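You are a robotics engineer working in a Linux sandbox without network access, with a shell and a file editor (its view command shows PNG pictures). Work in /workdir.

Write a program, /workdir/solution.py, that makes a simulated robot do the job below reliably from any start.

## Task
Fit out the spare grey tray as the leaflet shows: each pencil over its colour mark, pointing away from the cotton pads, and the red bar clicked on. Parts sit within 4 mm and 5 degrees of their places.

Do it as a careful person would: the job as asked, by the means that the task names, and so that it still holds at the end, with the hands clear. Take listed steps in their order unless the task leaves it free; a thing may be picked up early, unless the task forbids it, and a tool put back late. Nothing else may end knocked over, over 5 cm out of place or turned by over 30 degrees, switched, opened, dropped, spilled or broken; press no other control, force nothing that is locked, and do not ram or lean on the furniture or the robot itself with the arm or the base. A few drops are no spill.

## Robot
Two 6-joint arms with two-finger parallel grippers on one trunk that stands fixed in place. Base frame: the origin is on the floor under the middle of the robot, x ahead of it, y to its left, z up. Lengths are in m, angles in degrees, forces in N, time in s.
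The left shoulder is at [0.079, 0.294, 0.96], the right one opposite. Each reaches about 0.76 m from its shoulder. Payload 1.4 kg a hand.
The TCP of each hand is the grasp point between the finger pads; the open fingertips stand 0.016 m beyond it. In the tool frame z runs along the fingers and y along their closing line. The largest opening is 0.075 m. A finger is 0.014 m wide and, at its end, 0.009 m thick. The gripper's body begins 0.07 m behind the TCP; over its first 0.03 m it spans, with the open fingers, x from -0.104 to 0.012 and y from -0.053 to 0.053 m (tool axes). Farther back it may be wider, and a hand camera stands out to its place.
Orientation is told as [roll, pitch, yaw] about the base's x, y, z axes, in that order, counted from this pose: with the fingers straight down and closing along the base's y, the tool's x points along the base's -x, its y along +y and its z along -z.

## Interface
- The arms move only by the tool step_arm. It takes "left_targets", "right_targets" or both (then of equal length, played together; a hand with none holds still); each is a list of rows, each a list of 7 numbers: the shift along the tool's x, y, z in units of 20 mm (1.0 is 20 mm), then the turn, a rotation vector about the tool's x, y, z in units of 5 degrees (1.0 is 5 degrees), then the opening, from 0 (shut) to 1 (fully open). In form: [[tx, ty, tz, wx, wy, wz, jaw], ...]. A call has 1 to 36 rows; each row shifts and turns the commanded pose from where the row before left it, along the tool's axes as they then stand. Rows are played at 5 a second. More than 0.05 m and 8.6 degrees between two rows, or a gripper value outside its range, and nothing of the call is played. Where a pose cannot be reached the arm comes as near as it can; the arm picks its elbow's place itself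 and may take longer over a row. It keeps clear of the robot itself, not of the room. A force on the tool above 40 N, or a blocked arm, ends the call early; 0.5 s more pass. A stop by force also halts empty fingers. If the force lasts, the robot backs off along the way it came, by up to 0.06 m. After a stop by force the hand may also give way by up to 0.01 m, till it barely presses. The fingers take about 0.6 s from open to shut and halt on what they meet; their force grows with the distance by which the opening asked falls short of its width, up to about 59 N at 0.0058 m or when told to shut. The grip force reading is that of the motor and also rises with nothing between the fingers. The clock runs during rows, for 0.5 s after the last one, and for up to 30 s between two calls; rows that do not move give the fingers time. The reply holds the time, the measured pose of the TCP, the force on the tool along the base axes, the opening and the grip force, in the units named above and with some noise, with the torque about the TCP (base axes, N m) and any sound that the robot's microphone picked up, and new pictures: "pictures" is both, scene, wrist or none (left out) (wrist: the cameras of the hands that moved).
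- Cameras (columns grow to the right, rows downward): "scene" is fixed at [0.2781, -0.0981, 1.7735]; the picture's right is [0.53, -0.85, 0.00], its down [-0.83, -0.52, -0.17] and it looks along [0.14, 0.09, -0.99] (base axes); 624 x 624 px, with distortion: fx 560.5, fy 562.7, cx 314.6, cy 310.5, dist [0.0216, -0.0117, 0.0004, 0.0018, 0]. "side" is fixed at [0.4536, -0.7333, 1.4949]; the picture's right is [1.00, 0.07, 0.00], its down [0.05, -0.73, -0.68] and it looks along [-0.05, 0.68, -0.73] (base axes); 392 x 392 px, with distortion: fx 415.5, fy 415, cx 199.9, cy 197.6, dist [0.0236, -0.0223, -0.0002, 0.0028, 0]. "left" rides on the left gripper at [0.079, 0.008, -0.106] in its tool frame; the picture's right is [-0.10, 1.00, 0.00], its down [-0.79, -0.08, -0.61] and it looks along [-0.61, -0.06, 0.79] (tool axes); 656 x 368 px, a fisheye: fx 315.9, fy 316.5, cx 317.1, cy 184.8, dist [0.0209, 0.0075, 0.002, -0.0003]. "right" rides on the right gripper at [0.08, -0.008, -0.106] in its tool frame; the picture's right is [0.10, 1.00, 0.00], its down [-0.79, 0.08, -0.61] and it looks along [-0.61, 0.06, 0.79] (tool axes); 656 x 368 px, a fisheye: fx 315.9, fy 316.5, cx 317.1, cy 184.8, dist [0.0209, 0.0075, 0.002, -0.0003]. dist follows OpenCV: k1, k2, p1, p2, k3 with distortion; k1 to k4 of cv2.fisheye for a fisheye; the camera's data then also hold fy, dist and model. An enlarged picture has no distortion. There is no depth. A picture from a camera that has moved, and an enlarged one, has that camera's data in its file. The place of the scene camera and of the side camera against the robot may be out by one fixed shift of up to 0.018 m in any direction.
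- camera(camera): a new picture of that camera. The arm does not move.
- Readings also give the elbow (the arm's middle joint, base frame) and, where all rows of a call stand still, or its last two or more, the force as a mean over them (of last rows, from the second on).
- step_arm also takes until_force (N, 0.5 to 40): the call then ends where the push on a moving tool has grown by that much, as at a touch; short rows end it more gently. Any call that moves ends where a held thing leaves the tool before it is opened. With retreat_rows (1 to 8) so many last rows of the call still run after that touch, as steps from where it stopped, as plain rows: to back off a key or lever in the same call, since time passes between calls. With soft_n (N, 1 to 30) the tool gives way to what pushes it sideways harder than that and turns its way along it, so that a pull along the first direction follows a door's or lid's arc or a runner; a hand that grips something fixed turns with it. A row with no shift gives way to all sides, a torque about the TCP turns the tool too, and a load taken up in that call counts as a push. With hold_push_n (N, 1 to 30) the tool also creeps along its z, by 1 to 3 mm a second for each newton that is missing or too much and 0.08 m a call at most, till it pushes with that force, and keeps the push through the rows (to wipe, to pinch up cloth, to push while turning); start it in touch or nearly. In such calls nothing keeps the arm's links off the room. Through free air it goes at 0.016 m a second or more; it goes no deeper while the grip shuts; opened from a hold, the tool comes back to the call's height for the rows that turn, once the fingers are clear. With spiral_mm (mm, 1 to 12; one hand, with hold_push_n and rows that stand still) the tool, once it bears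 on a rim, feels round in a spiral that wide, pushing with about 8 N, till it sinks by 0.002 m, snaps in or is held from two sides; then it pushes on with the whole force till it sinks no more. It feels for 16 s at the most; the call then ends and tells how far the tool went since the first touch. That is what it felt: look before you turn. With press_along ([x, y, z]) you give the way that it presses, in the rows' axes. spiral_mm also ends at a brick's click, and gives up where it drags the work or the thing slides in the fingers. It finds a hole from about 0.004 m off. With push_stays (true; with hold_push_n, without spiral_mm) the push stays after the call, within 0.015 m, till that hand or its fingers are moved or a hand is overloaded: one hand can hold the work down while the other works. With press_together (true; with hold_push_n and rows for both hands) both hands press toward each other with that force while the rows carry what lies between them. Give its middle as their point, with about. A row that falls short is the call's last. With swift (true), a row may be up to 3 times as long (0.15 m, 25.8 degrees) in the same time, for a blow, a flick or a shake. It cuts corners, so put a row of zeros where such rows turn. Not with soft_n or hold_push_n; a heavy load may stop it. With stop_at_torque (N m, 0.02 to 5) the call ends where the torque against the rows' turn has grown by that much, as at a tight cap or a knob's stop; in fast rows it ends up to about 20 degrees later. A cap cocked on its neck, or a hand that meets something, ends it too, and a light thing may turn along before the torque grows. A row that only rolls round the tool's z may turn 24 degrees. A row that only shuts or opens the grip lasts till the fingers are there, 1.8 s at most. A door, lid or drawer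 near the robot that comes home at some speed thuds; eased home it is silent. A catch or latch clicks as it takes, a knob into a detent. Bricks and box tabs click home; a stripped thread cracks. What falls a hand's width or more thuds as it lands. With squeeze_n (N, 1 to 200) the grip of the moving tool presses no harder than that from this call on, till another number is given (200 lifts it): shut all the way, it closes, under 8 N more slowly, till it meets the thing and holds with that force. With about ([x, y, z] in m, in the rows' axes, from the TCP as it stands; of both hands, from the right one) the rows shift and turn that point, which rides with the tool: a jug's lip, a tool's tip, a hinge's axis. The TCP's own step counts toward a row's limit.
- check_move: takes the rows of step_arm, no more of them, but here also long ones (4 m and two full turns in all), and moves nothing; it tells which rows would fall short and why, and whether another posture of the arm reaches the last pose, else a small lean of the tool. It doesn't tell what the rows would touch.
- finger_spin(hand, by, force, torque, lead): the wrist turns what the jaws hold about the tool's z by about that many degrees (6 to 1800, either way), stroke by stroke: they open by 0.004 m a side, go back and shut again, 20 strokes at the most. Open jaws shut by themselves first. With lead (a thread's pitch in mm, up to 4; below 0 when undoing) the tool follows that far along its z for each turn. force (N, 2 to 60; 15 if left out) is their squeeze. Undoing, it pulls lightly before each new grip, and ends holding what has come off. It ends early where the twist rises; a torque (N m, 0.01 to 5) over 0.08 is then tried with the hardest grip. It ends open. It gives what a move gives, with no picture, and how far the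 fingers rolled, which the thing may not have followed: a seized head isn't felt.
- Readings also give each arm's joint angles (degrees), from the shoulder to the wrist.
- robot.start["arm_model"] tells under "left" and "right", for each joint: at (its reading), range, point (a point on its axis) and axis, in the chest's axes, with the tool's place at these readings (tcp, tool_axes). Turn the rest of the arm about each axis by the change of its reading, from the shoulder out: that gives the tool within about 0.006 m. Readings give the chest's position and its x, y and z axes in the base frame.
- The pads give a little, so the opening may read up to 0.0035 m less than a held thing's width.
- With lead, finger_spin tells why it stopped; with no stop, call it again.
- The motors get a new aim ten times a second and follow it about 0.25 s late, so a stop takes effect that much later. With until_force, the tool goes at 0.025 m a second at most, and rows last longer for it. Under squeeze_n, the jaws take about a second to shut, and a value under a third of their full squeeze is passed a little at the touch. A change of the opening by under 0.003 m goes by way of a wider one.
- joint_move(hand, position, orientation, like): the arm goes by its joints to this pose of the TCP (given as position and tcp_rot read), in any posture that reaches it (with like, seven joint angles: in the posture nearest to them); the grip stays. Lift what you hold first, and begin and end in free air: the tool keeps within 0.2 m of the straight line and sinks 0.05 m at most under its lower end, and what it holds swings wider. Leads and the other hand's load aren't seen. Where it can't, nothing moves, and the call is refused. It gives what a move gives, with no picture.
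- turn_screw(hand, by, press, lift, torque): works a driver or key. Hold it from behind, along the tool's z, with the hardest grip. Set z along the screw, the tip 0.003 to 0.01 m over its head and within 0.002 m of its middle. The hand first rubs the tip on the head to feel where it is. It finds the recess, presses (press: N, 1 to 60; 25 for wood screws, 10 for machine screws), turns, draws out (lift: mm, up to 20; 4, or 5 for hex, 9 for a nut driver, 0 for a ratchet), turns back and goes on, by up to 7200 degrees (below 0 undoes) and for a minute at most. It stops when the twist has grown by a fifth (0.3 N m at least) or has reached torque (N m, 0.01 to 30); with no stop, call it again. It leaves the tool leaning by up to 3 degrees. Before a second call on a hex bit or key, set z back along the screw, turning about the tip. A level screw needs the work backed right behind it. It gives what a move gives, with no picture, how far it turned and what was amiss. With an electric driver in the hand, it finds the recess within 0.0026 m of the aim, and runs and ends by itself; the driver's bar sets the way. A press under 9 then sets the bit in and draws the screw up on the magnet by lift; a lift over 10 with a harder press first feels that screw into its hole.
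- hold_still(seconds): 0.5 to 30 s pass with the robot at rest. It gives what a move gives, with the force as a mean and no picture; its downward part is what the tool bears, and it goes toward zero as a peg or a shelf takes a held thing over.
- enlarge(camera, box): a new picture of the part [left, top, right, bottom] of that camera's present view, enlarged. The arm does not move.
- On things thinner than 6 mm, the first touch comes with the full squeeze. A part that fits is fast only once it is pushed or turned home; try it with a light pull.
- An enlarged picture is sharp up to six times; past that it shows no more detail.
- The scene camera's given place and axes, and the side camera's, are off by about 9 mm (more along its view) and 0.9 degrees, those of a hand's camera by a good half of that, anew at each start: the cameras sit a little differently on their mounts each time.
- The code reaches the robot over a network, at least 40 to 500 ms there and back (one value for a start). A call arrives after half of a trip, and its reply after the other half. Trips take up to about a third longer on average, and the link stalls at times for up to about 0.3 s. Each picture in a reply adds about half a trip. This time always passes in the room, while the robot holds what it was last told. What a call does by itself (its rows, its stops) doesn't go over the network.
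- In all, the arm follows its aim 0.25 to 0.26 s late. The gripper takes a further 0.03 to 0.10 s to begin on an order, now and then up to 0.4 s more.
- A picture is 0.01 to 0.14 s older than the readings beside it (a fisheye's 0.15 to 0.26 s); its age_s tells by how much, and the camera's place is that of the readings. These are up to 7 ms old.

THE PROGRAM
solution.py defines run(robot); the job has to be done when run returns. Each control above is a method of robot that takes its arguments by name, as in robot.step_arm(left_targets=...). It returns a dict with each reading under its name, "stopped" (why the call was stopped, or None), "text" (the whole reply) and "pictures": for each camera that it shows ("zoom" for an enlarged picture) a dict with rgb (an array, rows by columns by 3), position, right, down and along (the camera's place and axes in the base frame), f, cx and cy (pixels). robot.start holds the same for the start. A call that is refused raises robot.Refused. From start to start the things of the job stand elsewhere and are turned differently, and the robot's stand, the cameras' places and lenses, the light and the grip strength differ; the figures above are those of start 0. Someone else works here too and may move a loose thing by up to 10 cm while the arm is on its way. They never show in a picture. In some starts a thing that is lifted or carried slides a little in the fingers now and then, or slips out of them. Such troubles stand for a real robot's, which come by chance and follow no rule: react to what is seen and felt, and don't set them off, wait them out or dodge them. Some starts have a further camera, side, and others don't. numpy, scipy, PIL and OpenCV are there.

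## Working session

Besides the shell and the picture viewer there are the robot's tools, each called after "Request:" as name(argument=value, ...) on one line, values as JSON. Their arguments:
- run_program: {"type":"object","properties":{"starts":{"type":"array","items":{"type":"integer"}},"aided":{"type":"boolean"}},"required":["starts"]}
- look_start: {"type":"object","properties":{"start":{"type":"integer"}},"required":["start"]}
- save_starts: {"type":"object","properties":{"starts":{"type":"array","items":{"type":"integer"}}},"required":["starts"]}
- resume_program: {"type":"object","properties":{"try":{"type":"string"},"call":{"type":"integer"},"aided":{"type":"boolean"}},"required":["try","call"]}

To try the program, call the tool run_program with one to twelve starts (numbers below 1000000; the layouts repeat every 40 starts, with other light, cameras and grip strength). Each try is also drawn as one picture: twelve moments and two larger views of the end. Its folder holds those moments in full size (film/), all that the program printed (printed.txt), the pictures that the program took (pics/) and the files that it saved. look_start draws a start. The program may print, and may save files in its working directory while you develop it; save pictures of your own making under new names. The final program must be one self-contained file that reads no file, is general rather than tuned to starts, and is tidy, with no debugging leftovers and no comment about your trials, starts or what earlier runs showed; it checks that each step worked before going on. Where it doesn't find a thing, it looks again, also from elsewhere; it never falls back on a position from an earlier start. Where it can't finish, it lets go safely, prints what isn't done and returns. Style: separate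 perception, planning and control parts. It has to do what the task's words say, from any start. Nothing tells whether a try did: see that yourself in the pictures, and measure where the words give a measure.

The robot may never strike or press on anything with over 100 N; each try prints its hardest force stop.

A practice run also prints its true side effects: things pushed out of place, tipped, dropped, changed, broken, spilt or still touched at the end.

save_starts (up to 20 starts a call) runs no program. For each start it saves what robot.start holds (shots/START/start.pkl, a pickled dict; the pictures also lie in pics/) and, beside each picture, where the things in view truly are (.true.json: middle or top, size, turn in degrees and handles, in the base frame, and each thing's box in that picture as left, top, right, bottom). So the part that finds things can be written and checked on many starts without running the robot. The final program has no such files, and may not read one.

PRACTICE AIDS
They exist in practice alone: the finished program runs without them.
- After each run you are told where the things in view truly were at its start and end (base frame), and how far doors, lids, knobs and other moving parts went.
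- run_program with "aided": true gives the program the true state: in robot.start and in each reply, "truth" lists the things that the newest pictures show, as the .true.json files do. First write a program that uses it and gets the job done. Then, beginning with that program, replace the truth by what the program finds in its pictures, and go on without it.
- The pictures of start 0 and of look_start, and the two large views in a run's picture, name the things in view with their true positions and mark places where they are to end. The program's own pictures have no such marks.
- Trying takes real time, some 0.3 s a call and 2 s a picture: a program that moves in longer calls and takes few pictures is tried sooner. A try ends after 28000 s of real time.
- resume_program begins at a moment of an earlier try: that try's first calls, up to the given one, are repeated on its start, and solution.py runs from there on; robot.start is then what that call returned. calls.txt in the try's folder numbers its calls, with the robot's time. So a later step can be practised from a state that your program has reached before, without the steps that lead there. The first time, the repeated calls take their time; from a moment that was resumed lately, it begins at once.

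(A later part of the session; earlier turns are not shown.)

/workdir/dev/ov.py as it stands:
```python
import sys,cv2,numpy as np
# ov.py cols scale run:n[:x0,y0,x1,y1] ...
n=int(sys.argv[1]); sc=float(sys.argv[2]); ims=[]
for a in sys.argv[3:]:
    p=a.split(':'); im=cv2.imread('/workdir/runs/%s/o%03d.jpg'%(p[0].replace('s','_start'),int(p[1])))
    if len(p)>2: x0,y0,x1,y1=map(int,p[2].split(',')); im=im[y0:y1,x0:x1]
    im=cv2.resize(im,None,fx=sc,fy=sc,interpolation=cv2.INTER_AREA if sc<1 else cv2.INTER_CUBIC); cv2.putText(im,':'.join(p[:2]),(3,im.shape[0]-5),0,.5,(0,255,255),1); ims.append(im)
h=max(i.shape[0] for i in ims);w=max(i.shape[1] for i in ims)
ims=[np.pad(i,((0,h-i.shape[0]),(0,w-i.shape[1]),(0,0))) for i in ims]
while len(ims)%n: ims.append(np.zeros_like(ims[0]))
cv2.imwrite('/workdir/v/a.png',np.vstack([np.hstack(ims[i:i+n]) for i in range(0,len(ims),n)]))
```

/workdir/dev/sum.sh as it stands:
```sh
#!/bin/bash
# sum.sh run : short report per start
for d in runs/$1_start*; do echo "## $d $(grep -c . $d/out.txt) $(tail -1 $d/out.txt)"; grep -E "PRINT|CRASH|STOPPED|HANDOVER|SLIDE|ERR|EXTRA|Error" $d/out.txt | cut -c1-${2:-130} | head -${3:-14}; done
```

```bash
cd /workdir && dev/sum.sh 038 140 12; cat dev/q1.py; ls runs/038_start44 | grep -v '^o[0-9]'
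```

```text
## runs/038_start41 397 [381 1034] END r1862
[370 999] EXTRA [('heard', 'snap')]
[381 1034] PRINT The tray is fitted out.
## runs/038_start44 593 [584 1623] END r4695
[44 128] PRINT divider: the fingers have not shut on it
[245 552] PRINT green pencil: it does not sit in its place
[372 962] PRINT red pencil: it does not sit in its place
[477 1335] PRINT red pencil: it has only been moved about
[573 1590] EXTRA [('heard', 'snap')]
[584 1623] PRINT Not done: red pencil
## runs/038_start46 403 [386 924] END r1808
[375 893] EXTRA [('heard', 'snap')]
[386 924] PRINT The tray is fitted out.
## runs/038_start47 418 [398 1050] END r2112
[387 1018] EXTRA [('heard', 'snap')]
[398 1050] PRINT The tray is fitted out.
## runs/038_start48 522 [539 1615] END r2953
[339 940] PRINT green eraser: the fingers have not shut on it
[438 1272] PRINT pink eraser: it does not sit in its place
[454 1348] PRINT pink eraser: the fingers have met something
[483 1455] PRINT pink eraser: the fingers have met something
[528 1582] EXTRA [('heard', 'snap')]
[530 1584] EXTRA [('heard', 'pop')]
[539 1615] PRINT The tray is fitted out.
## runs/038_start49 455 [434 1016] END r1971
[299 691] PRINT cotton pads: it does not sit in its place
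[351 813] PRINT green eraser: it does not sit in its place
[397 919] STOPPED stopped in row 4 (right hand): the held thing left the tool; the commanded pose is now the measured one
[397 919] EXTRA [('stopped in row 4 (right hand)', 'the held thing left the tool; the commanded pose is now the measured one')]
[398 920] PRINT pink eraser: stopped in row 4 (right hand): the held thing left the tool; the commanded pose is now the measured one
[423 985] EXTRA [('heard', 'snap')]
[434 1016] PRINT The tray is fitted out.
## runs/038_start51 400 [378 920] END r1749
[367 890] EXTRA [('heard', 'snap')]
[378 920] PRINT The tray is fitted out.
## runs/038_start52 442 [429 1119] END r2120
[418 1086] EXTRA [('heard', 'snap')]
[429 1119] PRINT The tray is fitted out.
## runs/038_start54 602 [563 1806] END r3291
[352 1160] PRINT red bar: the fingers have not shut on it
[386 1318]   HANDOVER (188.6 37.4 96.7 10.9 -61.7 -148.9) l tip(46.5 0.0 -8.6) z(0.0 0.0 -10.0) w14.0
[453 1461] PRINT red bar: it does not click on
[499 1595] PRINT cotton pads: it does not sit in its place
[548 1755] EXTRA [('heard', 'snap')]
[563 1806] PRINT The tray is fitted out.
## runs/038_start57 390 [374 1071] END r1876
[363 1034] EXTRA [('heard', 'snap')]
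[374 1071] PRINT The tray is fitted out.
## runs/038_start63 462 [449 1162] END r2205
[312 812] STOPPED stopped in row 3 (right hand): the held thing left the tool; the commanded pose is now the measured one
[312 812] EXTRA [('stopped in row 3 (right hand)', 'the held thing left the tool; the commanded pose is now the measured one')]
[313 814] PRINT green eraser: stopped in row 3 (right hand): the held thing left the tool; the commanded pose is now the measured one
[373 959] PRINT pink eraser: it does not sit in its place
[434 1121] EXTRA [('heard', 'snap')]
[449 1162] PRINT The tray is fitted out.
## runs/038_start65 468 [463 1201] END r2536
[84 232] STOPPED stopped in row 12 (left hand): the arm was blocked (hand on something outside); the commanded pose is now the measured one
[84 232] EXTRA [('stopped in row 12 (left hand)', 'the arm was blocked (hand on something outside); the commanded pose is now the measured o
[85 233] PRINT first pencil rest: stopped in row 12 (left hand): the arm was blocked (hand on something outside); the commanded pose is now 
[119 342] STOPPED stopped in row 9 (left hand): the arm was blocked (hand on something outside); the commanded pose is now the measured one
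[119 342] EXTRA [('stopped in row 9 (left hand)', 'the arm was blocked (hand on something outside); the commanded pose is now the measured o
[120 342] PRINT first pencil rest: stopped in row 9 (left hand): the arm was blocked (hand on something outside); the commanded pose is now 
[147 454]   HANDOVER (4.6 100.9 95.2 42.0 0.0 0.0) r tip(33.0 -0.0 -5.0) z(1.7 -0.0 -9.8) w6.0
[452 1168] EXTRA [('heard', 'snap')]
[463 1201] PRINT The tray is fitted out.
import re,glob,numpy as np
rows=[]
for f in sorted(glob.glob('runs/03[2-9]_*/out.txt')+glob.glob('runs/029_*/out.txt')):
    lean=None;ih=[];tr=None
    for l in open(f):
        m=re.search(r'plan [\d.]+ (.) tip\((\S+) \S+ \S+\) z\((\S+) \S+ (\S+)\)',l) or re.search(r'pick [\d.]+ (.) tip\((\S+) \S+ \S+\) z\((\S+) \S+ (\S+)\)',l)
        if m: lean=(m[1],float(m[2]),round(np.degrees(np.arcsin(float(m[3])/10)))); ih=[]
        m=re.search(r'track \w+ pencil sh.*TRUE-est \((\S+) (\S+)',l)
        if m: tr=float(m[2])
        m=re.search(r'in_hand \w+ pencil sh (\S+).* d \((\S+) \S+ (\S+) \S+ (\S+) \S+\).*TRUE-est \((\S+) (\S+)',l)
        if m: ih.append((float(m[2]),float(m[4]),float(m[6])))
        m=re.search(r'SEEN (\w+) pencil (\w+) \((\S+).*TRUE \((\S+) (\S+) (\S+)\)',l)
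        if m and ih: rows.append((f[5:16],l.split()[0],m[1],lean,tr,ih,float(m[3]),float(m[5]),float(m[6]))); ih=[]
y=np.array([r[7] for r in rows]); print(len(y),'final y mean %.2f sd %.2f'%(y.mean(),y.std()),np.histogram(np.abs(y),[0,1,2,3,4,5,100])[0])
for L in sorted({r[3][2] for r in rows}):
    q=np.array([r[7] for r in rows if r[3][2]==L]); print(L,len(q),q.mean().round(1),q.std().round(1))
for r in rows:
    if abs(r[7])>2.4 or any(abs(a[0])>3 for a in r[5]): print(r)
calls.txt
film
film.png
out.txt
pics
plans.pkl
printed.txt
rec.pkl
sights.pkl
solution.py
```

```bash
cd /workdir && grep -n "===== red bar" runs/038_start48/out.txt; awk '/===== red bar/{f=1} f' runs/038_start48/out.txt | cut -c1-170; echo; awk '/===== red bar/{f=1} f' runs/038_start47/out.txt | cut -c1-170 | tail -16; cat runs/038_start48/printed.txt | tail -5
```

```text
485:[511 1533] ===== red bar r2845 (257.3 9.1 746.5) (260.8 4.7 745.5)
[511 1533] ===== red bar r2845 (257.3 9.1 746.5) (260.8 4.7 745.5)
[511 1533]   plan 2.1 r tip(-4.0 0.0 4.8) z(-3.4 0.0 -9.4) w8.0 open 24 swing (0.0 -0.0 0.0)
[516 1556]  look r 0.72 309  (0.5 2.1 -1.4) open 74.8
[516 1556]   track red bar sh 1.00 n 87 g 0.76 d (-0.1 0.1 -0.4 -0.0 0.1 0.3)   TRUE-est (1.2 -1.2 -0.3) tilt 2 h28
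[516 1556]   plan 2.1 r tip(-4.0 0.0 4.8) z(-3.4 0.0 -9.4) w8.0 open 24 swing (0.0 -0.0 -0.0)
[517 1562]    jaw 24.0 -> 28.0 2.0 (1.7 0.4 -0.1)
[519 1565]    creep (-1.9 -0.2 -1.5 0.1 0.5 -0.3) F (0.9 0.6 0.1)
[520 1566]    creep (0.8 -0.3 -0.8 0.1 -0.0 0.1) F (0.7 -0.5 -1.0)
[521 1568]    jaw 0.0 -> 6.8 43.7 (2.5 0.4 1.5)
[522 1569]    creep (2.2 0.6 1.4 0.2 -0.6 0.0) F (1.9 1.1 -1.6)
[525 1576]  look r 0.90 1302  (-0.4 -1.5 -1.5) open 6.7
[525 1576]   in_hand red bar sh 0.98 n 49 g 0.58 d (0.7 -0.2 -0.2 -0.2 -0.1 0.3)   TRUE-est (-0.0 -0.7 0.2) tilt 1 h26
[525 1576]   lower (0.0 0.0 2.0 0.0 0.0 0.0)
[527 1580]    creep (-0.2 -0.2 -0.8 -0.1 0.1 0.0) F (-1.7 -0.8 0.9)
[528 1582] EXTRA [('heard', 'snap')]
[528 1582]     push (256.0 -50.4 804.5) (1.8 23.1 0.4) (2.3 -2.1 17.4)
[529 1583]    press 20 (-0.7 0.8 -1.7 0.8 1.5 -0.2) (-1.5 -54.2 32.7 0.6 1.7 -0.2) 'snap'
[530 1584] EXTRA [('heard', 'pop')]
[530 1584]    jaw 15.0 -> 14.7 0.0 (0.1 0.1 0.1)
[531 1586]    creep (1.8 1.0 -0.2 0.0 0.0 -0.1) F (-0.6 -0.5 -0.7)
[533 1589]   SEEN red bar True (0.0 0.0 0.0 0.0 0.0 0.0) TRUE (0.0 -4.0 37.9) tilt 1 h26
[533 1589] ===== review
[535 1593]  look r 0.87 740  (-0.6 0.0 -0.1) open 75.0
[535 1593]   in_place pink pencil sh 0.92 n 45 g 0.80 d (0.9 0.4 0.0 -0.1 0.0 0.1)   TRUE-est (0.3 -0.1 0.3) tilt 22 h10
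[535 1593]   in_place purple pencil sh 0.89 n 49 g 0.64 d (-1.7 0.1 0.0 -0.0 -0.1 0.1)   TRUE-est (1.2 0.3 0.3) tilt 23 h10
[535 1593]   in_place blue pencil sh 1.00 n 55 g 0.64 d (1.3 0.2 0.0 -0.0 0.1 0.0)   TRUE-est (0.6 0.3 0.3) tilt 23 h10
[535 1593]   in_place turquoise pencil sh 0.98 n 51 g 0.67 d (0.1 0.1 0.0 0.0 0.0 0.0)   TRUE-est (1.1 0.1 0.3) tilt 67 h10
[535 1593]   in_place green pencil sh 1.00 n 51 g 0.50 d (-0.8 -0.0 0.0 0.1 0.0 -0.0)   TRUE-est (0.8 0.2 0.3) tilt 8 h8
[535 1593]   in_place yellow pencil sh 1.00 n 47 g 0.82 d (0.0 0.0 0.0 0.1 -0.0 0.0)   TRUE-est (1.2 0.0 0.3) tilt 32 h10
[535 1593]   in_place orange pencil sh 1.00 n 41 g 0.73 d (-0.5 -0.0 0.0 -0.1 -0.0 0.0)   TRUE-est (0.8 0.5 0.3) tilt 22 h10
[535 1593]   in_place red pencil sh 1.00 n 39 g 0.67 d (-1.5 -0.1 0.0 -0.0 -0.0 -0.0)   TRUE-est (1.3 0.5 0.3) tilt 23 h10
[537 1602]  look r 0.84 493  (0.1 -0.1 0.2) open 75.0
[537 1602]   in_place cotton pads sh 0.89 n 66 g 0.80 d (-0.3 0.6 0.0 1.0 2.2 -0.1)   TRUE-est (1.1 0.3 -0.3) tilt 0 h25
[537 1602]   in_place green eraser sh 1.00 n 35 g 0.45 d (0.1 -2.1 0.0 -1.5 1.7 0.4)   TRUE-est (0.9 0.6 -0.3) tilt 0 h15
[537 1602]   in_place pink eraser sh 1.00 n 27 g 0.75 d (-1.9 -1.6 0.0 -0.2 2.1 -0.3)   TRUE-est (0.9 1.1 -0.3) tilt 0 h15
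[537 1602]   free_hands
[539 1615] PRINT The tray is fitted out.
[539 1615] END r2953

[394 1028]  look r 0.82 1017  (-1.4 0.9 -0.4) open 74.9
[394 1028]   in_place pink pencil sh 0.98 n 53 g 0.78 d (0.4 0.6 0.0 0.1 0.1 -0.1)   TRUE-est (0.1 0.4 0.3) tilt 38 h10
[394 1028]   in_place purple pencil sh 0.90 n 55 g 0.70 d (0.3 0.1 0.0 0.0 0.0 -0.1)   TRUE-est (0.2 1.3 0.3) tilt 8 h8
[394 1028]   in_place blue pencil sh 0.98 n 59 g 0.66 d (0.9 0.1 0.0 -0.1 -0.0 0.0)   TRUE-est (0.7 0.9 0.3) tilt 8 h8
[394 1028]   in_place turquoise pencil sh 0.98 n 59 g 0.69 d (0.6 0.2 0.0 -0.1 0.0 -0.0)   TRUE-est (0.1 0.6 0.3) tilt 20 h10
[394 1028]   in_place green pencil sh 1.00 n 62 g 0.61 d (1.6 0.1 0.0 -0.0 -0.0 -0.0)   TRUE-est (0.7 0.6 0.3) tilt 15 h8
[394 1028]   in_place yellow pencil sh 1.00 n 63 g 0.76 d (2.7 0.1 0.0 0.0 -0.1 -0.1)   TRUE-est (0.1 -0.3 0.3) tilt 16 h8
[394 1028]   in_place orange pencil sh 1.00 n 50 g 0.65 d (-1.2 0.0 0.0 0.1 -0.0 -0.1)   TRUE-est (0.7 -0.2 0.3) tilt 7 h8
[394 1028]   in_place red pencil sh 1.00 n 37 g 0.66 d (0.3 -0.1 0.0 0.0 -0.0 -0.1)   TRUE-est (0.3 0.3 0.3) tilt 22 h10
[396 1038]  look r 0.79 480  (0.3 -0.3 0.3) open 74.9
[396 1038]   in_place cotton pads sh 0.84 n 65 g 0.79 d (2.1 1.0 0.0 0.5 2.6 -1.4)   TRUE-est (-0.5 0.9 -0.3) tilt 0 h25
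[396 1038]   in_place green eraser sh 1.00 n 38 g 0.58 d (-1.3 -0.9 0.0 -0.9 0.5 -0.1)   TRUE-est (-0.7 0.4 -0.3) tilt 0 h15
[396 1038]   in_place pink eraser sh 1.00 n 33 g 0.83 d (-1.9 -0.8 0.0 -0.4 -0.7 0.1)   TRUE-est (-1.1 1.3 -0.3) tilt 0 h15
[396 1038]   free_hands
[398 1050] PRINT The tray is fitted out.
[398 1050] END r2112
```

```bash
cd /workdir && awk '/===== red pencil/{f=1} /===== cotton/{f=0} f' runs/038_start44/out.txt | cut -c1-150 | grep -v "look " | head -120
```

```text
[351 915] ===== red pencil r2969 (296.6 53.9 748.2) (300.3 51.7 747.0)
[351 915]   plan 3.0 l tip(-26.5 0.0 -3.8) z(0.0 0.0 -10.0) w7.1 open 23 swing (0.0 0.0 0.0)
[353 925]   track red pencil sh 1.00 n 80 g 0.63 d (2.2 -1.2 0.0 0.0 -0.1 -0.1)   TRUE-est (0.9 3.5 1.3) tilt 1 h8
[353 925]   plan 3.0 l tip(-26.5 0.0 -3.8) z(0.0 0.0 -10.0) w7.1 open 23 swing (0.0 0.0 0.0)
[354 933]    jaw 23.1 -> 23.6 0.1 (0.5 0.0 0.2)
[356 936]    creep (0.3 -1.0 -0.6 -0.0 0.2 -0.4) F (0.6 -1.2 0.9)
[357 938]    jaw 0.0 -> 6.2 24.1 (0.3 0.0 -0.2)
[358 939]    creep (2.1 0.1 -0.3 0.0 -0.2 -0.0) F (-0.5 -0.5 -0.4)
[361 945]   in_hand red pencil sh 0.94 n 47 g 0.53 d (0.7 0.1 0.3 -0.1 0.4 0.3)   TRUE-est (0.5 4.3 0.5) tilt 10 h14
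[361 945]   lower (0.0 0.0 15.0 -14.0 0.0 0.0)
[363 948]    creep (0.6 0.1 -1.0 -0.0 0.2 0.2) F (-0.1 -0.5 -1.1)
[364 949]    creep (0.4 0.5 -1.0 0.3 0.1 -0.1) F (0.0 0.2 0.4)
[365 950]   in_hand red pencil sh 0.93 n 42 g 0.50 d (1.0 -0.2 0.4 -0.0 0.1 -0.1)   TRUE-est (0.4 4.9 0.5) tilt 10 h12
[366 951]    jaw 11.1 -> 11.0 0.1 (0.4 0.3 -0.1)
[367 953]    creep (1.6 -1.0 0.6 -0.3 -0.2 0.1) F (-0.9 0.4 -0.3)
[370 956]   in_place red pencil sh 0.96 n 65 g 0.62 d (-5.1 0.2 0.0 -0.1 -0.1 0.2)   TRUE-est (0.1 -0.1 0.3) tilt 7 h8
[372 962]   in_place red pencil sh 1.00 n 83 g 0.64 d (-4.3 0.2 0.0 0.0 0.4 0.3)   TRUE-est (0.0 0.7 0.3) tilt 7 h8
[372 962]   SEEN red pencil False (-4.3 0.2 0.0 -0.0 0.4 0.3) TRUE (0.2 5.0 0.3) tilt 7 h8
[372 962] PRINT red pencil: it does not sit in its place
[372 962]   free_hands
[372 962] ===== red pencil r3041 (295.2 52.7 747.9) (300.3 51.7 747.0)
[374 965]   in_place red pencil sh 1.00 n 84 g 0.64 d (-4.3 0.2 0.0 0.0 0.4 0.3)   TRUE-est (0.1 0.7 0.3) tilt 7 h8
[374 965]   SEEN red pencil False (-4.3 0.2 0.0 -0.0 0.4 0.3) TRUE (0.2 5.0 0.3) tilt 7 h8
[374 965]   plan 0.4 l tip(0.0 0.0 3.6) z(0.0 0.0 -10.0) w0.0 DRAG (0.0 -4.3 0.0)2 swing (0.0 0.0 0.0)
[376 999]   track red pencil sh 0.99 n 68 g 0.60 d (-0.2 0.1 -0.2 0.2 -0.3 -0.1)   TRUE-est (0.0 0.5 0.5) tilt 7 h8
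[376 999]   plan 0.4 l tip(0.0 0.0 3.6) z(0.0 0.0 -10.0) w0.0 DRAG (0.0 -4.5 0.0)2 swing (0.0 0.0 0.0)
[377 1006]    jaw 0.0 -> 0.1 0.0 (-0.3 -0.2 -0.1)
[379 1009]    creep (0.5 0.2 -0.3 -0.1 0.0 -0.0) F (-0.3 0.2 0.7)
[380 1011]     push (247.4 1.7 787.5) (-2.2 -1.7 -86.6) (-0.8 -0.5 5.2)
[381 1012]     push (246.7 1.3 787.6) (-2.1 -1.0 -86.4) (-2.0 3.4 6.1)
[382 1013]     push (246.8 0.6 787.5) (-2.3 0.0 -86.2) (-1.1 2.3 5.8)
[383 1014]     push (246.6 0.2 787.6) (-2.2 0.6 -86.2) (-1.2 3.3 5.8)
[384 1014]     push (246.2 -0.3 787.6) (-2.2 1.2 -86.1) (-1.2 3.1 6.4)
[385 1015]     push (246.2 -0.7 787.7) (-2.4 1.8 -86.2) (-1.1 3.6 6.0)
[386 1016]    press 4 (-0.2 -1.2 -0.1 3.6 0.2 0.5) None ''
[387 1018]    creep (0.3 -0.9 1.6 -0.2 -0.1 -0.0) F (0.5 -0.4 -0.9)
[391 1025]   in_place red pencil sh 1.00 n 83 g 0.63 d (-4.2 0.3 0.0 0.0 0.4 0.3)   TRUE-est (1.0 0.8 0.3) tilt 8 h8
[391 1025]   SEEN red pencil False (-4.2 0.3 0.0 -0.0 0.4 0.3) TRUE (1.2 5.0 0.3) tilt 8 h8
[391 1025]   plan 0.6 l tip(6.4 0.0 4.9) z(2.1 0.0 -9.8) w0.0 DRAG (0.0 -4.2 0.0)2 swing (-0.0 -0.0 0.0)
[393 1059]   track red pencil sh 1.00 n 55 g 0.59 d (0.1 0.0 -0.3 0.2 -0.2 -0.1)   TRUE-est (0.9 0.9 0.6) tilt 8 h8
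[393 1059]   plan 0.5 l tip(6.4 0.0 4.9) z(2.1 0.0 -9.8) w0.0 DRAG (0.0 -4.1 0.0)2 swing (0.0 -0.0 -0.0)
[394 1066]    jaw 0.0 -> 0.2 0.0 (-0.5 -0.3 -0.0)
[396 1068]    creep (-0.2 1.3 0.0 0.1 -0.1 0.3) F (-1.1 1.7 1.4)
[397 1071]     push (246.3 -1.8 789.3) (-2.6 -13.5 -86.3) (1.0 1.5 5.4)
[398 1072]     push (246.1 -2.1 789.1) (-2.6 -13.1 -86.2) (-1.7 3.8 5.9)
[399 1072]     push (246.0 -2.8 789.3) (-2.6 -12.3 -86.1) (-0.9 3.6 6.4)
[400 1073]     push (245.9 -3.2 789.2) (-2.6 -11.7 -86.0) (-0.3 4.0 6.6)
[401 1074]     push (246.1 -3.4 789.0) (-2.7 -11.1 -85.9) (-0.9 4.2 5.5)
[402 1075]     push (245.9 -4.2 789.1) (-2.6 -10.9 -85.9) (-1.3 4.1 4.0)
[403 1076]    press 4 (0.1 -2.0 -0.4 2.7 -0.0 0.4) None ''
[404 1077]    creep (0.4 -0.8 1.3 -0.1 -0.1 -0.0) F (1.2 -1.5 -1.3)
[408 1085]   in_place red pencil sh 1.00 n 82 g 0.61 d (-4.0 0.3 0.0 0.0 0.5 0.2)   TRUE-est (1.0 1.0 0.3) tilt 8 h8
[408 1085]   SEEN red pencil False (-4.0 0.3 0.0 -0.0 0.5 0.2) TRUE (1.2 5.0 0.3) tilt 8 h8
[408 1085]   plan 0.5 l tip(-6.4 -0.0 4.9) z(-2.1 0.0 -9.8) w0.0 DRAG (0.0 -4.0 0.0)2 swing (-0.0 -0.0 0.0)
[410 1119]   track red pencil sh 1.00 n 79 g 0.58 d (-0.7 -0.0 -0.2 0.1 -0.2 -0.2)   TRUE-est (1.0 0.3 0.5) tilt 8 h8
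[410 1119]   plan 0.6 l tip(-6.4 -0.0 4.9) z(-2.1 0.0 -9.8) w0.0 DRAG (0.0 -4.7 0.0)2 swing (0.0 0.0 -0.0)
[411 1126]    jaw 0.0 -> 0.1 0.2 (-0.5 -0.5 -0.1)
[413 1129]    creep (0.0 0.5 -0.2 0.1 -0.1 0.3) F (0.7 0.0 2.1)
[414 1131]     push (246.5 7.0 788.6) (-1.7 10.8 -86.5) (-0.7 -0.4 4.5)
[415 1132]     push (246.0 6.5 788.5) (-1.8 11.2 -86.5) (-1.3 1.0 6.0)
[416 1133]     push (245.5 5.2 788.6) (-2.1 12.1 -86.4) (0.3 3.0 5.2)
[417 1134]     push (245.3 4.7 788.6) (-2.1 12.7 -86.4) (-1.2 3.5 4.9)
[418 1134]     push (245.3 4.4 788.8) (-2.0 13.3 -86.4) (-1.4 2.6 4.6)
[419 1135]     push (245.3 4.0 788.8) (-2.1 13.8 -86.5) (-1.3 3.0 4.9)
[420 1136]    press 4 (-0.3 -1.5 0.4 3.2 0.6 0.3) None ''
[421 1137]    creep (0.5 -1.1 1.2 -0.3 -0.2 -0.0) F (-0.7 0.8 -0.5)
[425 1145]   in_place red pencil sh 0.99 n 79 g 0.64 d (-4.1 0.3 0.0 0.0 0.4 0.2)   TRUE-est (0.9 0.9 0.3) tilt 8 h8
[425 1145]   SEEN red pencil False (-4.1 0.3 0.0 -0.0 0.4 0.2) TRUE (1.2 5.0 0.3) tilt 8 h8
[425 1145]   plan 0.7 r tip(0.0 0.0 3.6) z(0.0 0.0 -10.0) w0.0 DRAG (0.0 -4.1 0.0)2 swing (-0.0 0.0 0.0)
[430 1192]   track red pencil sh 0.99 n 71 g 0.67 d (0.3 -0.3 -0.2 0.1 0.1 -0.3)   TRUE-est (1.3 1.2 0.5) tilt 8 h8
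[430 1192]   plan 0.7 r tip(0.0 0.0 3.6) z(0.0 0.0 -10.0) w0.0 DRAG (0.0 -3.8 0.0)2 swing (-0.0 0.0 0.0)
[431 1198]    jaw 0.0 -> 0.0 0.0 (0.0 0.2 -0.4)
[433 1201]    creep (0.3 -0.8 1.7 0.1 0.0 -0.1) F (0.2 -0.3 2.0)
[434 1204]     push (246.9 3.2 788.2) (-0.8 -2.2 87.3) (0.5 1.0 4.6)
[435 1204]     push (247.8 2.5 788.6) (-0.8 -2.3 87.2) (0.3 1.1 7.3)
[436 1205]     push (247.8 2.2 788.7) (-1.1 -2.9 87.2) (0.6 2.3 7.0)
[437 1206]     push (248.1 2.0 788.7) (-1.3 -3.3 87.3) (-0.1 3.1 6.7)
[438 1207]     push (248.2 1.5 788.8) (-1.3 -3.7 87.4) (-2.7 1.8 6.8)
[439 1208]     push (248.4 1.0 788.9) (-1.4 -4.0 87.5) (-0.6 3.6 4.7)
[440 1208]    press 4 (-0.2 -1.9 -0.2 1.7 -0.6 0.3) None ''
[441 1210]    creep (-0.6 -0.4 -0.1 0.0 0.0 0.0) F (-0.3 -0.2 -0.9)
[445 1218]   in_place red pencil sh 0.99 n 76 g 0.68 d (-4.0 0.3 0.0 -0.0 -0.1 -0.0)   TRUE-est (0.9 0.0 0.3) tilt 9 h8
[445 1218]   SEEN red pencil False (-4.0 0.3 0.0 -0.0 -0.1 -0.0) TRUE (1.2 4.0 0.3) tilt 9 h8
[445 1218]   plan 0.7 r tip(-6.4 0.0 4.9) z(-2.1 0.0 -9.8) w0.0 DRAG (0.0 -4.0 0.0)2 swing (-0.0 0.0 -0.0)
[447 1253]   track red pencil sh 1.00 n 62 g 0.67 d (-0.7 -0.4 -0.2 0.1 0.1 -0.1)   TRUE-est (1.3 -0.7 0.5) tilt 9 h8
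[447 1253]   plan 0.8 r tip(-6.4 0.0 4.9) z(-2.1 0.0 -9.8) w0.0 DRAG (0.0 -4.7 0.0)2 swing (-0.0 0.0 0.0)
[448 1260]    jaw 0.0 -> 0.0 40.2 (-0.4 0.4 -0.2)
[450 1263]    creep (0.1 0.2 1.7 -0.0 0.1 -0.2) F (0.1 0.4 2.4)
[451 1265]     push (246.4 10.2 790.2) (-0.1 -13.7 87.3) (-1.3 -0.1 5.7)
[452 1266]     push (247.7 9.4 790.2) (-0.3 -14.0 87.2) (-0.1 1.0 7.5)
[453 1267]     push (248.1 8.5 790.6) (-0.6 -14.7 87.2) (-0.2 2.1 6.4)
[454 1268]     push (248.3 8.0 790.8) (-0.4 -15.4 87.2) (0.2 2.2 6.8)
[455 1268]     push (248.4 7.6 790.6) (-0.3 -16.0 87.2) (0.2 3.7 5.2)
[456 1269]     push (248.6 7.2 790.5) (-0.3 -16.5 87.3) (-0.7 3.4 6.2)
[457 1270]    press 4 (-0.5 -1.3 -0.6 3.0 -0.1 0.1) None ''
[458 1271]    creep (-0.3 -0.3 -0.3 0.2 -0.1 0.0) F (0.3 -0.5 -0.8)
[462 1279]   in_place red pencil sh 0.99 n 75 g 0.67 d (-4.1 0.4 0.0 -0.0 -0.0 -0.1)   TRUE-est (0.9 0.9 0.3) tilt 9 h8
[462 1279]   SEEN red pencil False (-4.1 0.4 0.0 -0.0 -0.0 -0.1) TRUE (1.2 5.0 0.3) tilt 9 h8
[462 1279]   plan 0.8 r tip(6.4 0.0 4.9) z(2.1 0.0 -9.8) w0.0 DRAG (0.0 -4.1 0.0)2 swing (-0.0 0.0 0.0)
[464 1314]   track red pencil sh 0.98 n 79 g 0.68 d (0.4 -0.2 -0.2 0.1 0.1 -0.1)   TRUE-est (1.1 1.2 0.5) tilt 9 h8
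[464 1314]   plan 0.9 r tip(6.4 0.0 4.9) z(2.1 0.0 -9.8) w0.0 DRAG (0.0 -3.8 0.0)2 swing (0.0 -0.0 -0.0)
[465 1321]    jaw 0.0 -> 0.2 40.4 (-0.1 -0.0 0.0)
[467 1324]    creep (-1.1 -0.6 0.9 -0.3 0.2 0.1) F (-1.0 -1.2 1.3)
[468 1326]     push (246.0 -2.2 788.9) (-0.9 10.6 87.5) (-1.1 -1.6 4.9)
[469 1327]     push (246.3 -1.8 788.7) (-1.0 10.4 87.5) (1.1 4.0 6.5)
[470 1328]     push (246.2 -2.6 788.8) (-1.3 9.8 87.4) (0.0 4.3 6.5)
[471 1328]     push (246.1 -3.0 788.7) (-1.5 9.4 87.4) (-0.2 3.9 7.3)
[472 1329]     push (246.9 -4.4 788.8) (-1.5 9.2 87.2) (-1.4 4.3 5.9)
[473 1330]     push (246.8 -4.6 788.7) (-1.7 8.9 87.1) (-0.2 4.7 7.3)
[474 1331]    press 4 (0.4 -2.9 -0.9 1.6 -0.8 -0.3) None ''
[475 1332]    creep (0.2 0.7 -0.4 -0.0 0.0 0.0) F (-0.2 -0.6 -1.3)
[477 1335] PRINT red pencil: it has only been moved about
[477 1335]   free_hands
[477 1335] ===== red pencil r4147 (294.9 52.3 747.4) (302.5 51.4 749.6)
[479 1340]   in_place red pencil sh 0.99 n 76 g 0.67 d (-3.7 0.3 0.0 -0.0 -0.0 -0.1)   TRUE-est (0.9 0.3 0.3) tilt 10 h8
[479 1340]   SEEN red pencil False (-3.7 0.3 0.0 -0.0 -0.0 -0.1) TRUE (1.2 4.0 0.3) tilt 10 h8
[479 1340]   plan 0.9 l tip(6.0 0.0 6.0) z(3.7 0.0 -9.3) w0.0 DRAG (0.0 -3.7 0.0)2 swing (-0.0 0.0 -0.0)
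```

```bash
cd /workdir && grep -l "pop" runs/*/out.txt runs/*/printed.txt 2>/dev/null | head; python dev/ov.py 2 0.9 038s44:353 038s44:361 038s44:365 038s44:370; cat src/33_find.py | sed -n 1,140p
```

```text
runs/038_start48/out.txt
def chroma(tones):
    """The hue and saturation of log colours as a point in a plane; grey lies at its origin."""
    r, g, b = np.moveaxis(np.exp(tones - TONES["table"]), -1, 0)
    return np.stack([(r - g) * 2.1, (r + g - 2 * b) * 1.2], -1) / (r + g + b)[..., None]


def likeness(tones, expected, shading=0.0):
    """How well log colours match (0 to 1) a colour that may be up to `shading` darker, or shine if it is dark."""
    wanted = chroma(expected)
    error, vivid = chroma(tones) - wanted, np.linalg.norm(wanted, axis=-1)
    radial = (error * unit(wanted)).sum(-1)
    aside = (error ** 2).sum(-1) - radial ** 2
    level = np.log(np.exp(expected).sum(-1))
    light = np.log(np.exp(tones).sum(-1)) - level
    light = light - np.clip(light, -shading, np.maximum(SHEEN - level, 0))
    return np.exp(-0.5 * (aside / (0.05 + 0.08 * vivid) ** 2 + (radial / (0.06 + 0.25 * vivid)) ** 2
                          + (light / (0.14 + 0.3 * vivid)) ** 2))


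def render(solids, eye, rays):
    """What rays meet: its expected log colour, its range, and whether its colour is known."""
    index, ranges, normals = cast(solids, eye, rays)
    names = np.array([s.material for s in solids] + [UNKNOWN])[index]
    known = names != UNKNOWN
    expected = np.zeros((len(names), 3))
    if known.any():
        expected[known] = tone_of(names[known], normals[known])
    return expected, ranges, known


def first_edge(colours):
    """The place, as a fractional index, of the first marked change in a row of colours."""
    change = np.linalg.norm(np.gradient(colours, axis=0), axis=1)
    peak = np.flatnonzero((change >= ndimage.maximum_filter1d(change, 5)) & (change > 0.5 * change.max()))[0]
    near = np.arange(max(peak - 3, 0), min(peak + 4, len(change)))
    return np.average(near, weights=np.maximum(change[near] - 0.6 * change[peak], 1e-9))


def paint_end(view, part, t, scenery, tint, side):
    """Where a pencil's paint ends, near the blunt end (`side` -1) or the point (1) of a pose.

    Gives how far along the pencil that is from where it is expected, the variance of this, and
    how much more what follows looks like bare wood than like the scenery; None if it does not show.
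    Glints on the paint, and the coloured core in the blunt end's face, are passed over.
    """
    step, eye = 0.25, view.pose[:3, 3]
    outward = np.arange(-30, 32, step)
    local_eye = carry(inverse(t), eye)
    facing = unit(local_eye * [0, 1, 1])
    line = (PAINT[side > 0] + side * outward)[:, None] * X_AXIS + PENCIL_RADIUS * facing
    points = carry(t, line + np.array([0, -1.0, 1.0])[:, None, None] * np.cross(X_AXIS, facing))
    pixels = view.project(points)
    tones = view.sample(pixels).mean(0) - tint
    behind, ranges, known = render(scenery, eye, unit(points[0] - eye))
    shown = view.shows(pixels[0]) & (ranges > np.linalg.norm(points[0] - eye, axis=1) - 1)
    hues, nominal = chroma(tones), chroma(TONES[part.material])
    painted = shown & (outward < 0) & (np.linalg.norm(hues - nominal, axis=1) < 0.5 * np.linalg.norm(nominal))
    if painted.sum() < 16:
        return None
    slant = (local_eye - line[len(line) // 2]) @ X_AXIS / ((local_eye - line[0]) @ facing)
    foreign = np.linalg.norm(hues - np.median(hues[painted], 0), axis=1) / np.linalg.norm(nominal)
    core, glint = 5 * max(-slant, 0) * (side < 0), 6
    foreign = ndimage.grey_closing(np.where(shown, np.minimum(foreign, 0.7), 0.7), int(core / step) + 1)
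    foreign = ndimage.uniform_filter1d(ndimage.grey_opening(foreign, int(glint / step) + 1) * shown, 13)
    rise = np.roll(foreign, -8) - np.roll(ndimage.maximum_filter1d(foreign, 101, origin=50), 8)
    rise[~ndimage.binary_erosion(shown, iterations=14)] = 0
    if rise.max() < 0.2:
        return None
    k = (rise >= ndimage.maximum_filter1d(rise, 13).clip(max(0.2, rise.max() / 2))).argmax()
    edge = outward[k - 14] + step * first_edge(ndimage.gaussian_filter1d(np.exp(tones), 1.0, axis=0)[k - 14:k + 8])
    bare = np.flatnonzero(shown & (np.abs(outward - outward[k] - 4.5) < 3))
    wood = likeness(tones[bare], TONES["cedar"], 0.4) - np.where(known, likeness(tones, behind, 0.25), 0.4)[bare]
    pixel = step / np.linalg.norm(pixels[0, k + 1] - pixels[0, k])
    return side * edge, 0.1 + pixel ** 2 / 2 + slant ** 2, wood.mean()


def along_paint(view, part, t, scenery, tint, held):
    """The motion along a pencil, and end for end unless it is held, that fits a pose to its paint; None if unseen."""
    ends = {side: paint_end(view, part, t, scenery, tint, side) for side in (-1, 1)}
    rows = [(side, *end) for side, end in ends.items() if end]
    if not rows:
        return None
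    sides, slides, variances, wood = np.transpose(rows)
    slide = np.average(slides, weights=1 / variances) if np.ptp(slides) < 8 else slides[variances.argmin()]
    return shift(slide + sum(PAINT)) @ turn(Z_AXIS, 180) if sides @ wood < -0.45 and not held else shift(slide)


class Evidence:
    """Weighs the colours that a view shows around a spot for and against a body lying there."""

    def __init__(self, view, scenery, solids, body_pose):
        self.eye = view.pose[:3, 3]
        corners = np.vstack([s.corners for s in solids])
        half = np.abs(corners).max(0)
        half[1:] = half[1:].max()
        grid = np.array(list(itertools.product(np.linspace(-1, 1, 9), (-1, 1), (-1, 1))))
        outline = view.project(carry(body_pose, grid * (half + [25, 12, 12])))
        region = np.zeros(view.size[::-1], np.uint8)
        cv2.fillConvexPoly(region, cv2.convexHull(np.int32(outline.clip(-3000, 3000))), 1)
        stride = int(math.sqrt(region.sum() / 5000)) + 1
        pixels = np.argwhere(region[::stride, ::stride])[:, ::-1] * float(stride)
        pixels = pixels[view.shows(pixels)]
        self.rays = view.rays(pixels)
        self.tones = view.tone[np.int32(pixels[:, 1]), np.int32(pixels[:, 0])]
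        expected, self.ranges, known = render(scenery, self.eye, self.rays)
        ground = known & ~np.isfinite(cast(placed(solids, body_pose), self.eye, self.rays)[1])
        self.tint = np.median((self.tones - expected)[ground], 0) if ground.sum() > 20 else np.zeros(3)
        self.tones = self.tones - self.tint
        self.without = np.where(known, likeness(self.tones, expected, 0.25), 0.4)

    def gain(self, solids, body_pose):
        """How much better the colours are explained with the body: in all, and per pixel of it."""
        expected, ranges, known = render(placed(solids, body_pose), self.eye, self.rays)
        shown = known & (ranges < self.ranges + 1)
        gains = (likeness(self.tones, expected + 0.1, 0.3) - self.without)[shown]
        return gains.sum(), gains.sum() / (len(gains) + 5)


class Sighting:
    """A part's pose fitted in a view, with how well the picture bears it out.

    With `ranging` off, the picture is not trusted for the part's distance from the camera.
    A sighting is `clear`, `likely`, `ruled_out`, or none of these where the picture shows too little.
    """

    def __init__(self, view, part, guess, covariance, scenery, evidence, ranging):
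        values, vectors = np.linalg.eigh(covariance)
        spread = vectors * np.sqrt(values.clip(1e-6))
        eye = carry(inverse(guess), view.pose[:3, 3])
        away = np.zeros(6)
        if not ranging:
            seen = Outline(view, part.solids, guess, scenery).points
            away[:3] = 4 * unit(unit(seen - eye).sum(0))
        reach = min(22.0, 3 + 6 * view.focal[0] / np.linalg.norm(eye))
        fit = Fit([view], part.solids, guess, np.column_stack([spread, away]), scenery, reach)
        self.pose, self.share, self.covariance = guess @ nudge(spread @ fit.state[:6]), fit.share, covariance
        self.doubt = spread @ np.linalg.inv(fit.information)[:6, :6] @ spread.T
        self.gain, self.mean_gain = evidence.gain(part.solids, fit.pose)
        self.merit = max(self.gain, 0.1) * self.share ** 2 * (1 + 0.15 * guess[2, 2]) * (0.6 if guess[2, 2] < -0.5 else 1)
        self.clear = fit.count > 25 and self.share > 0.75
```

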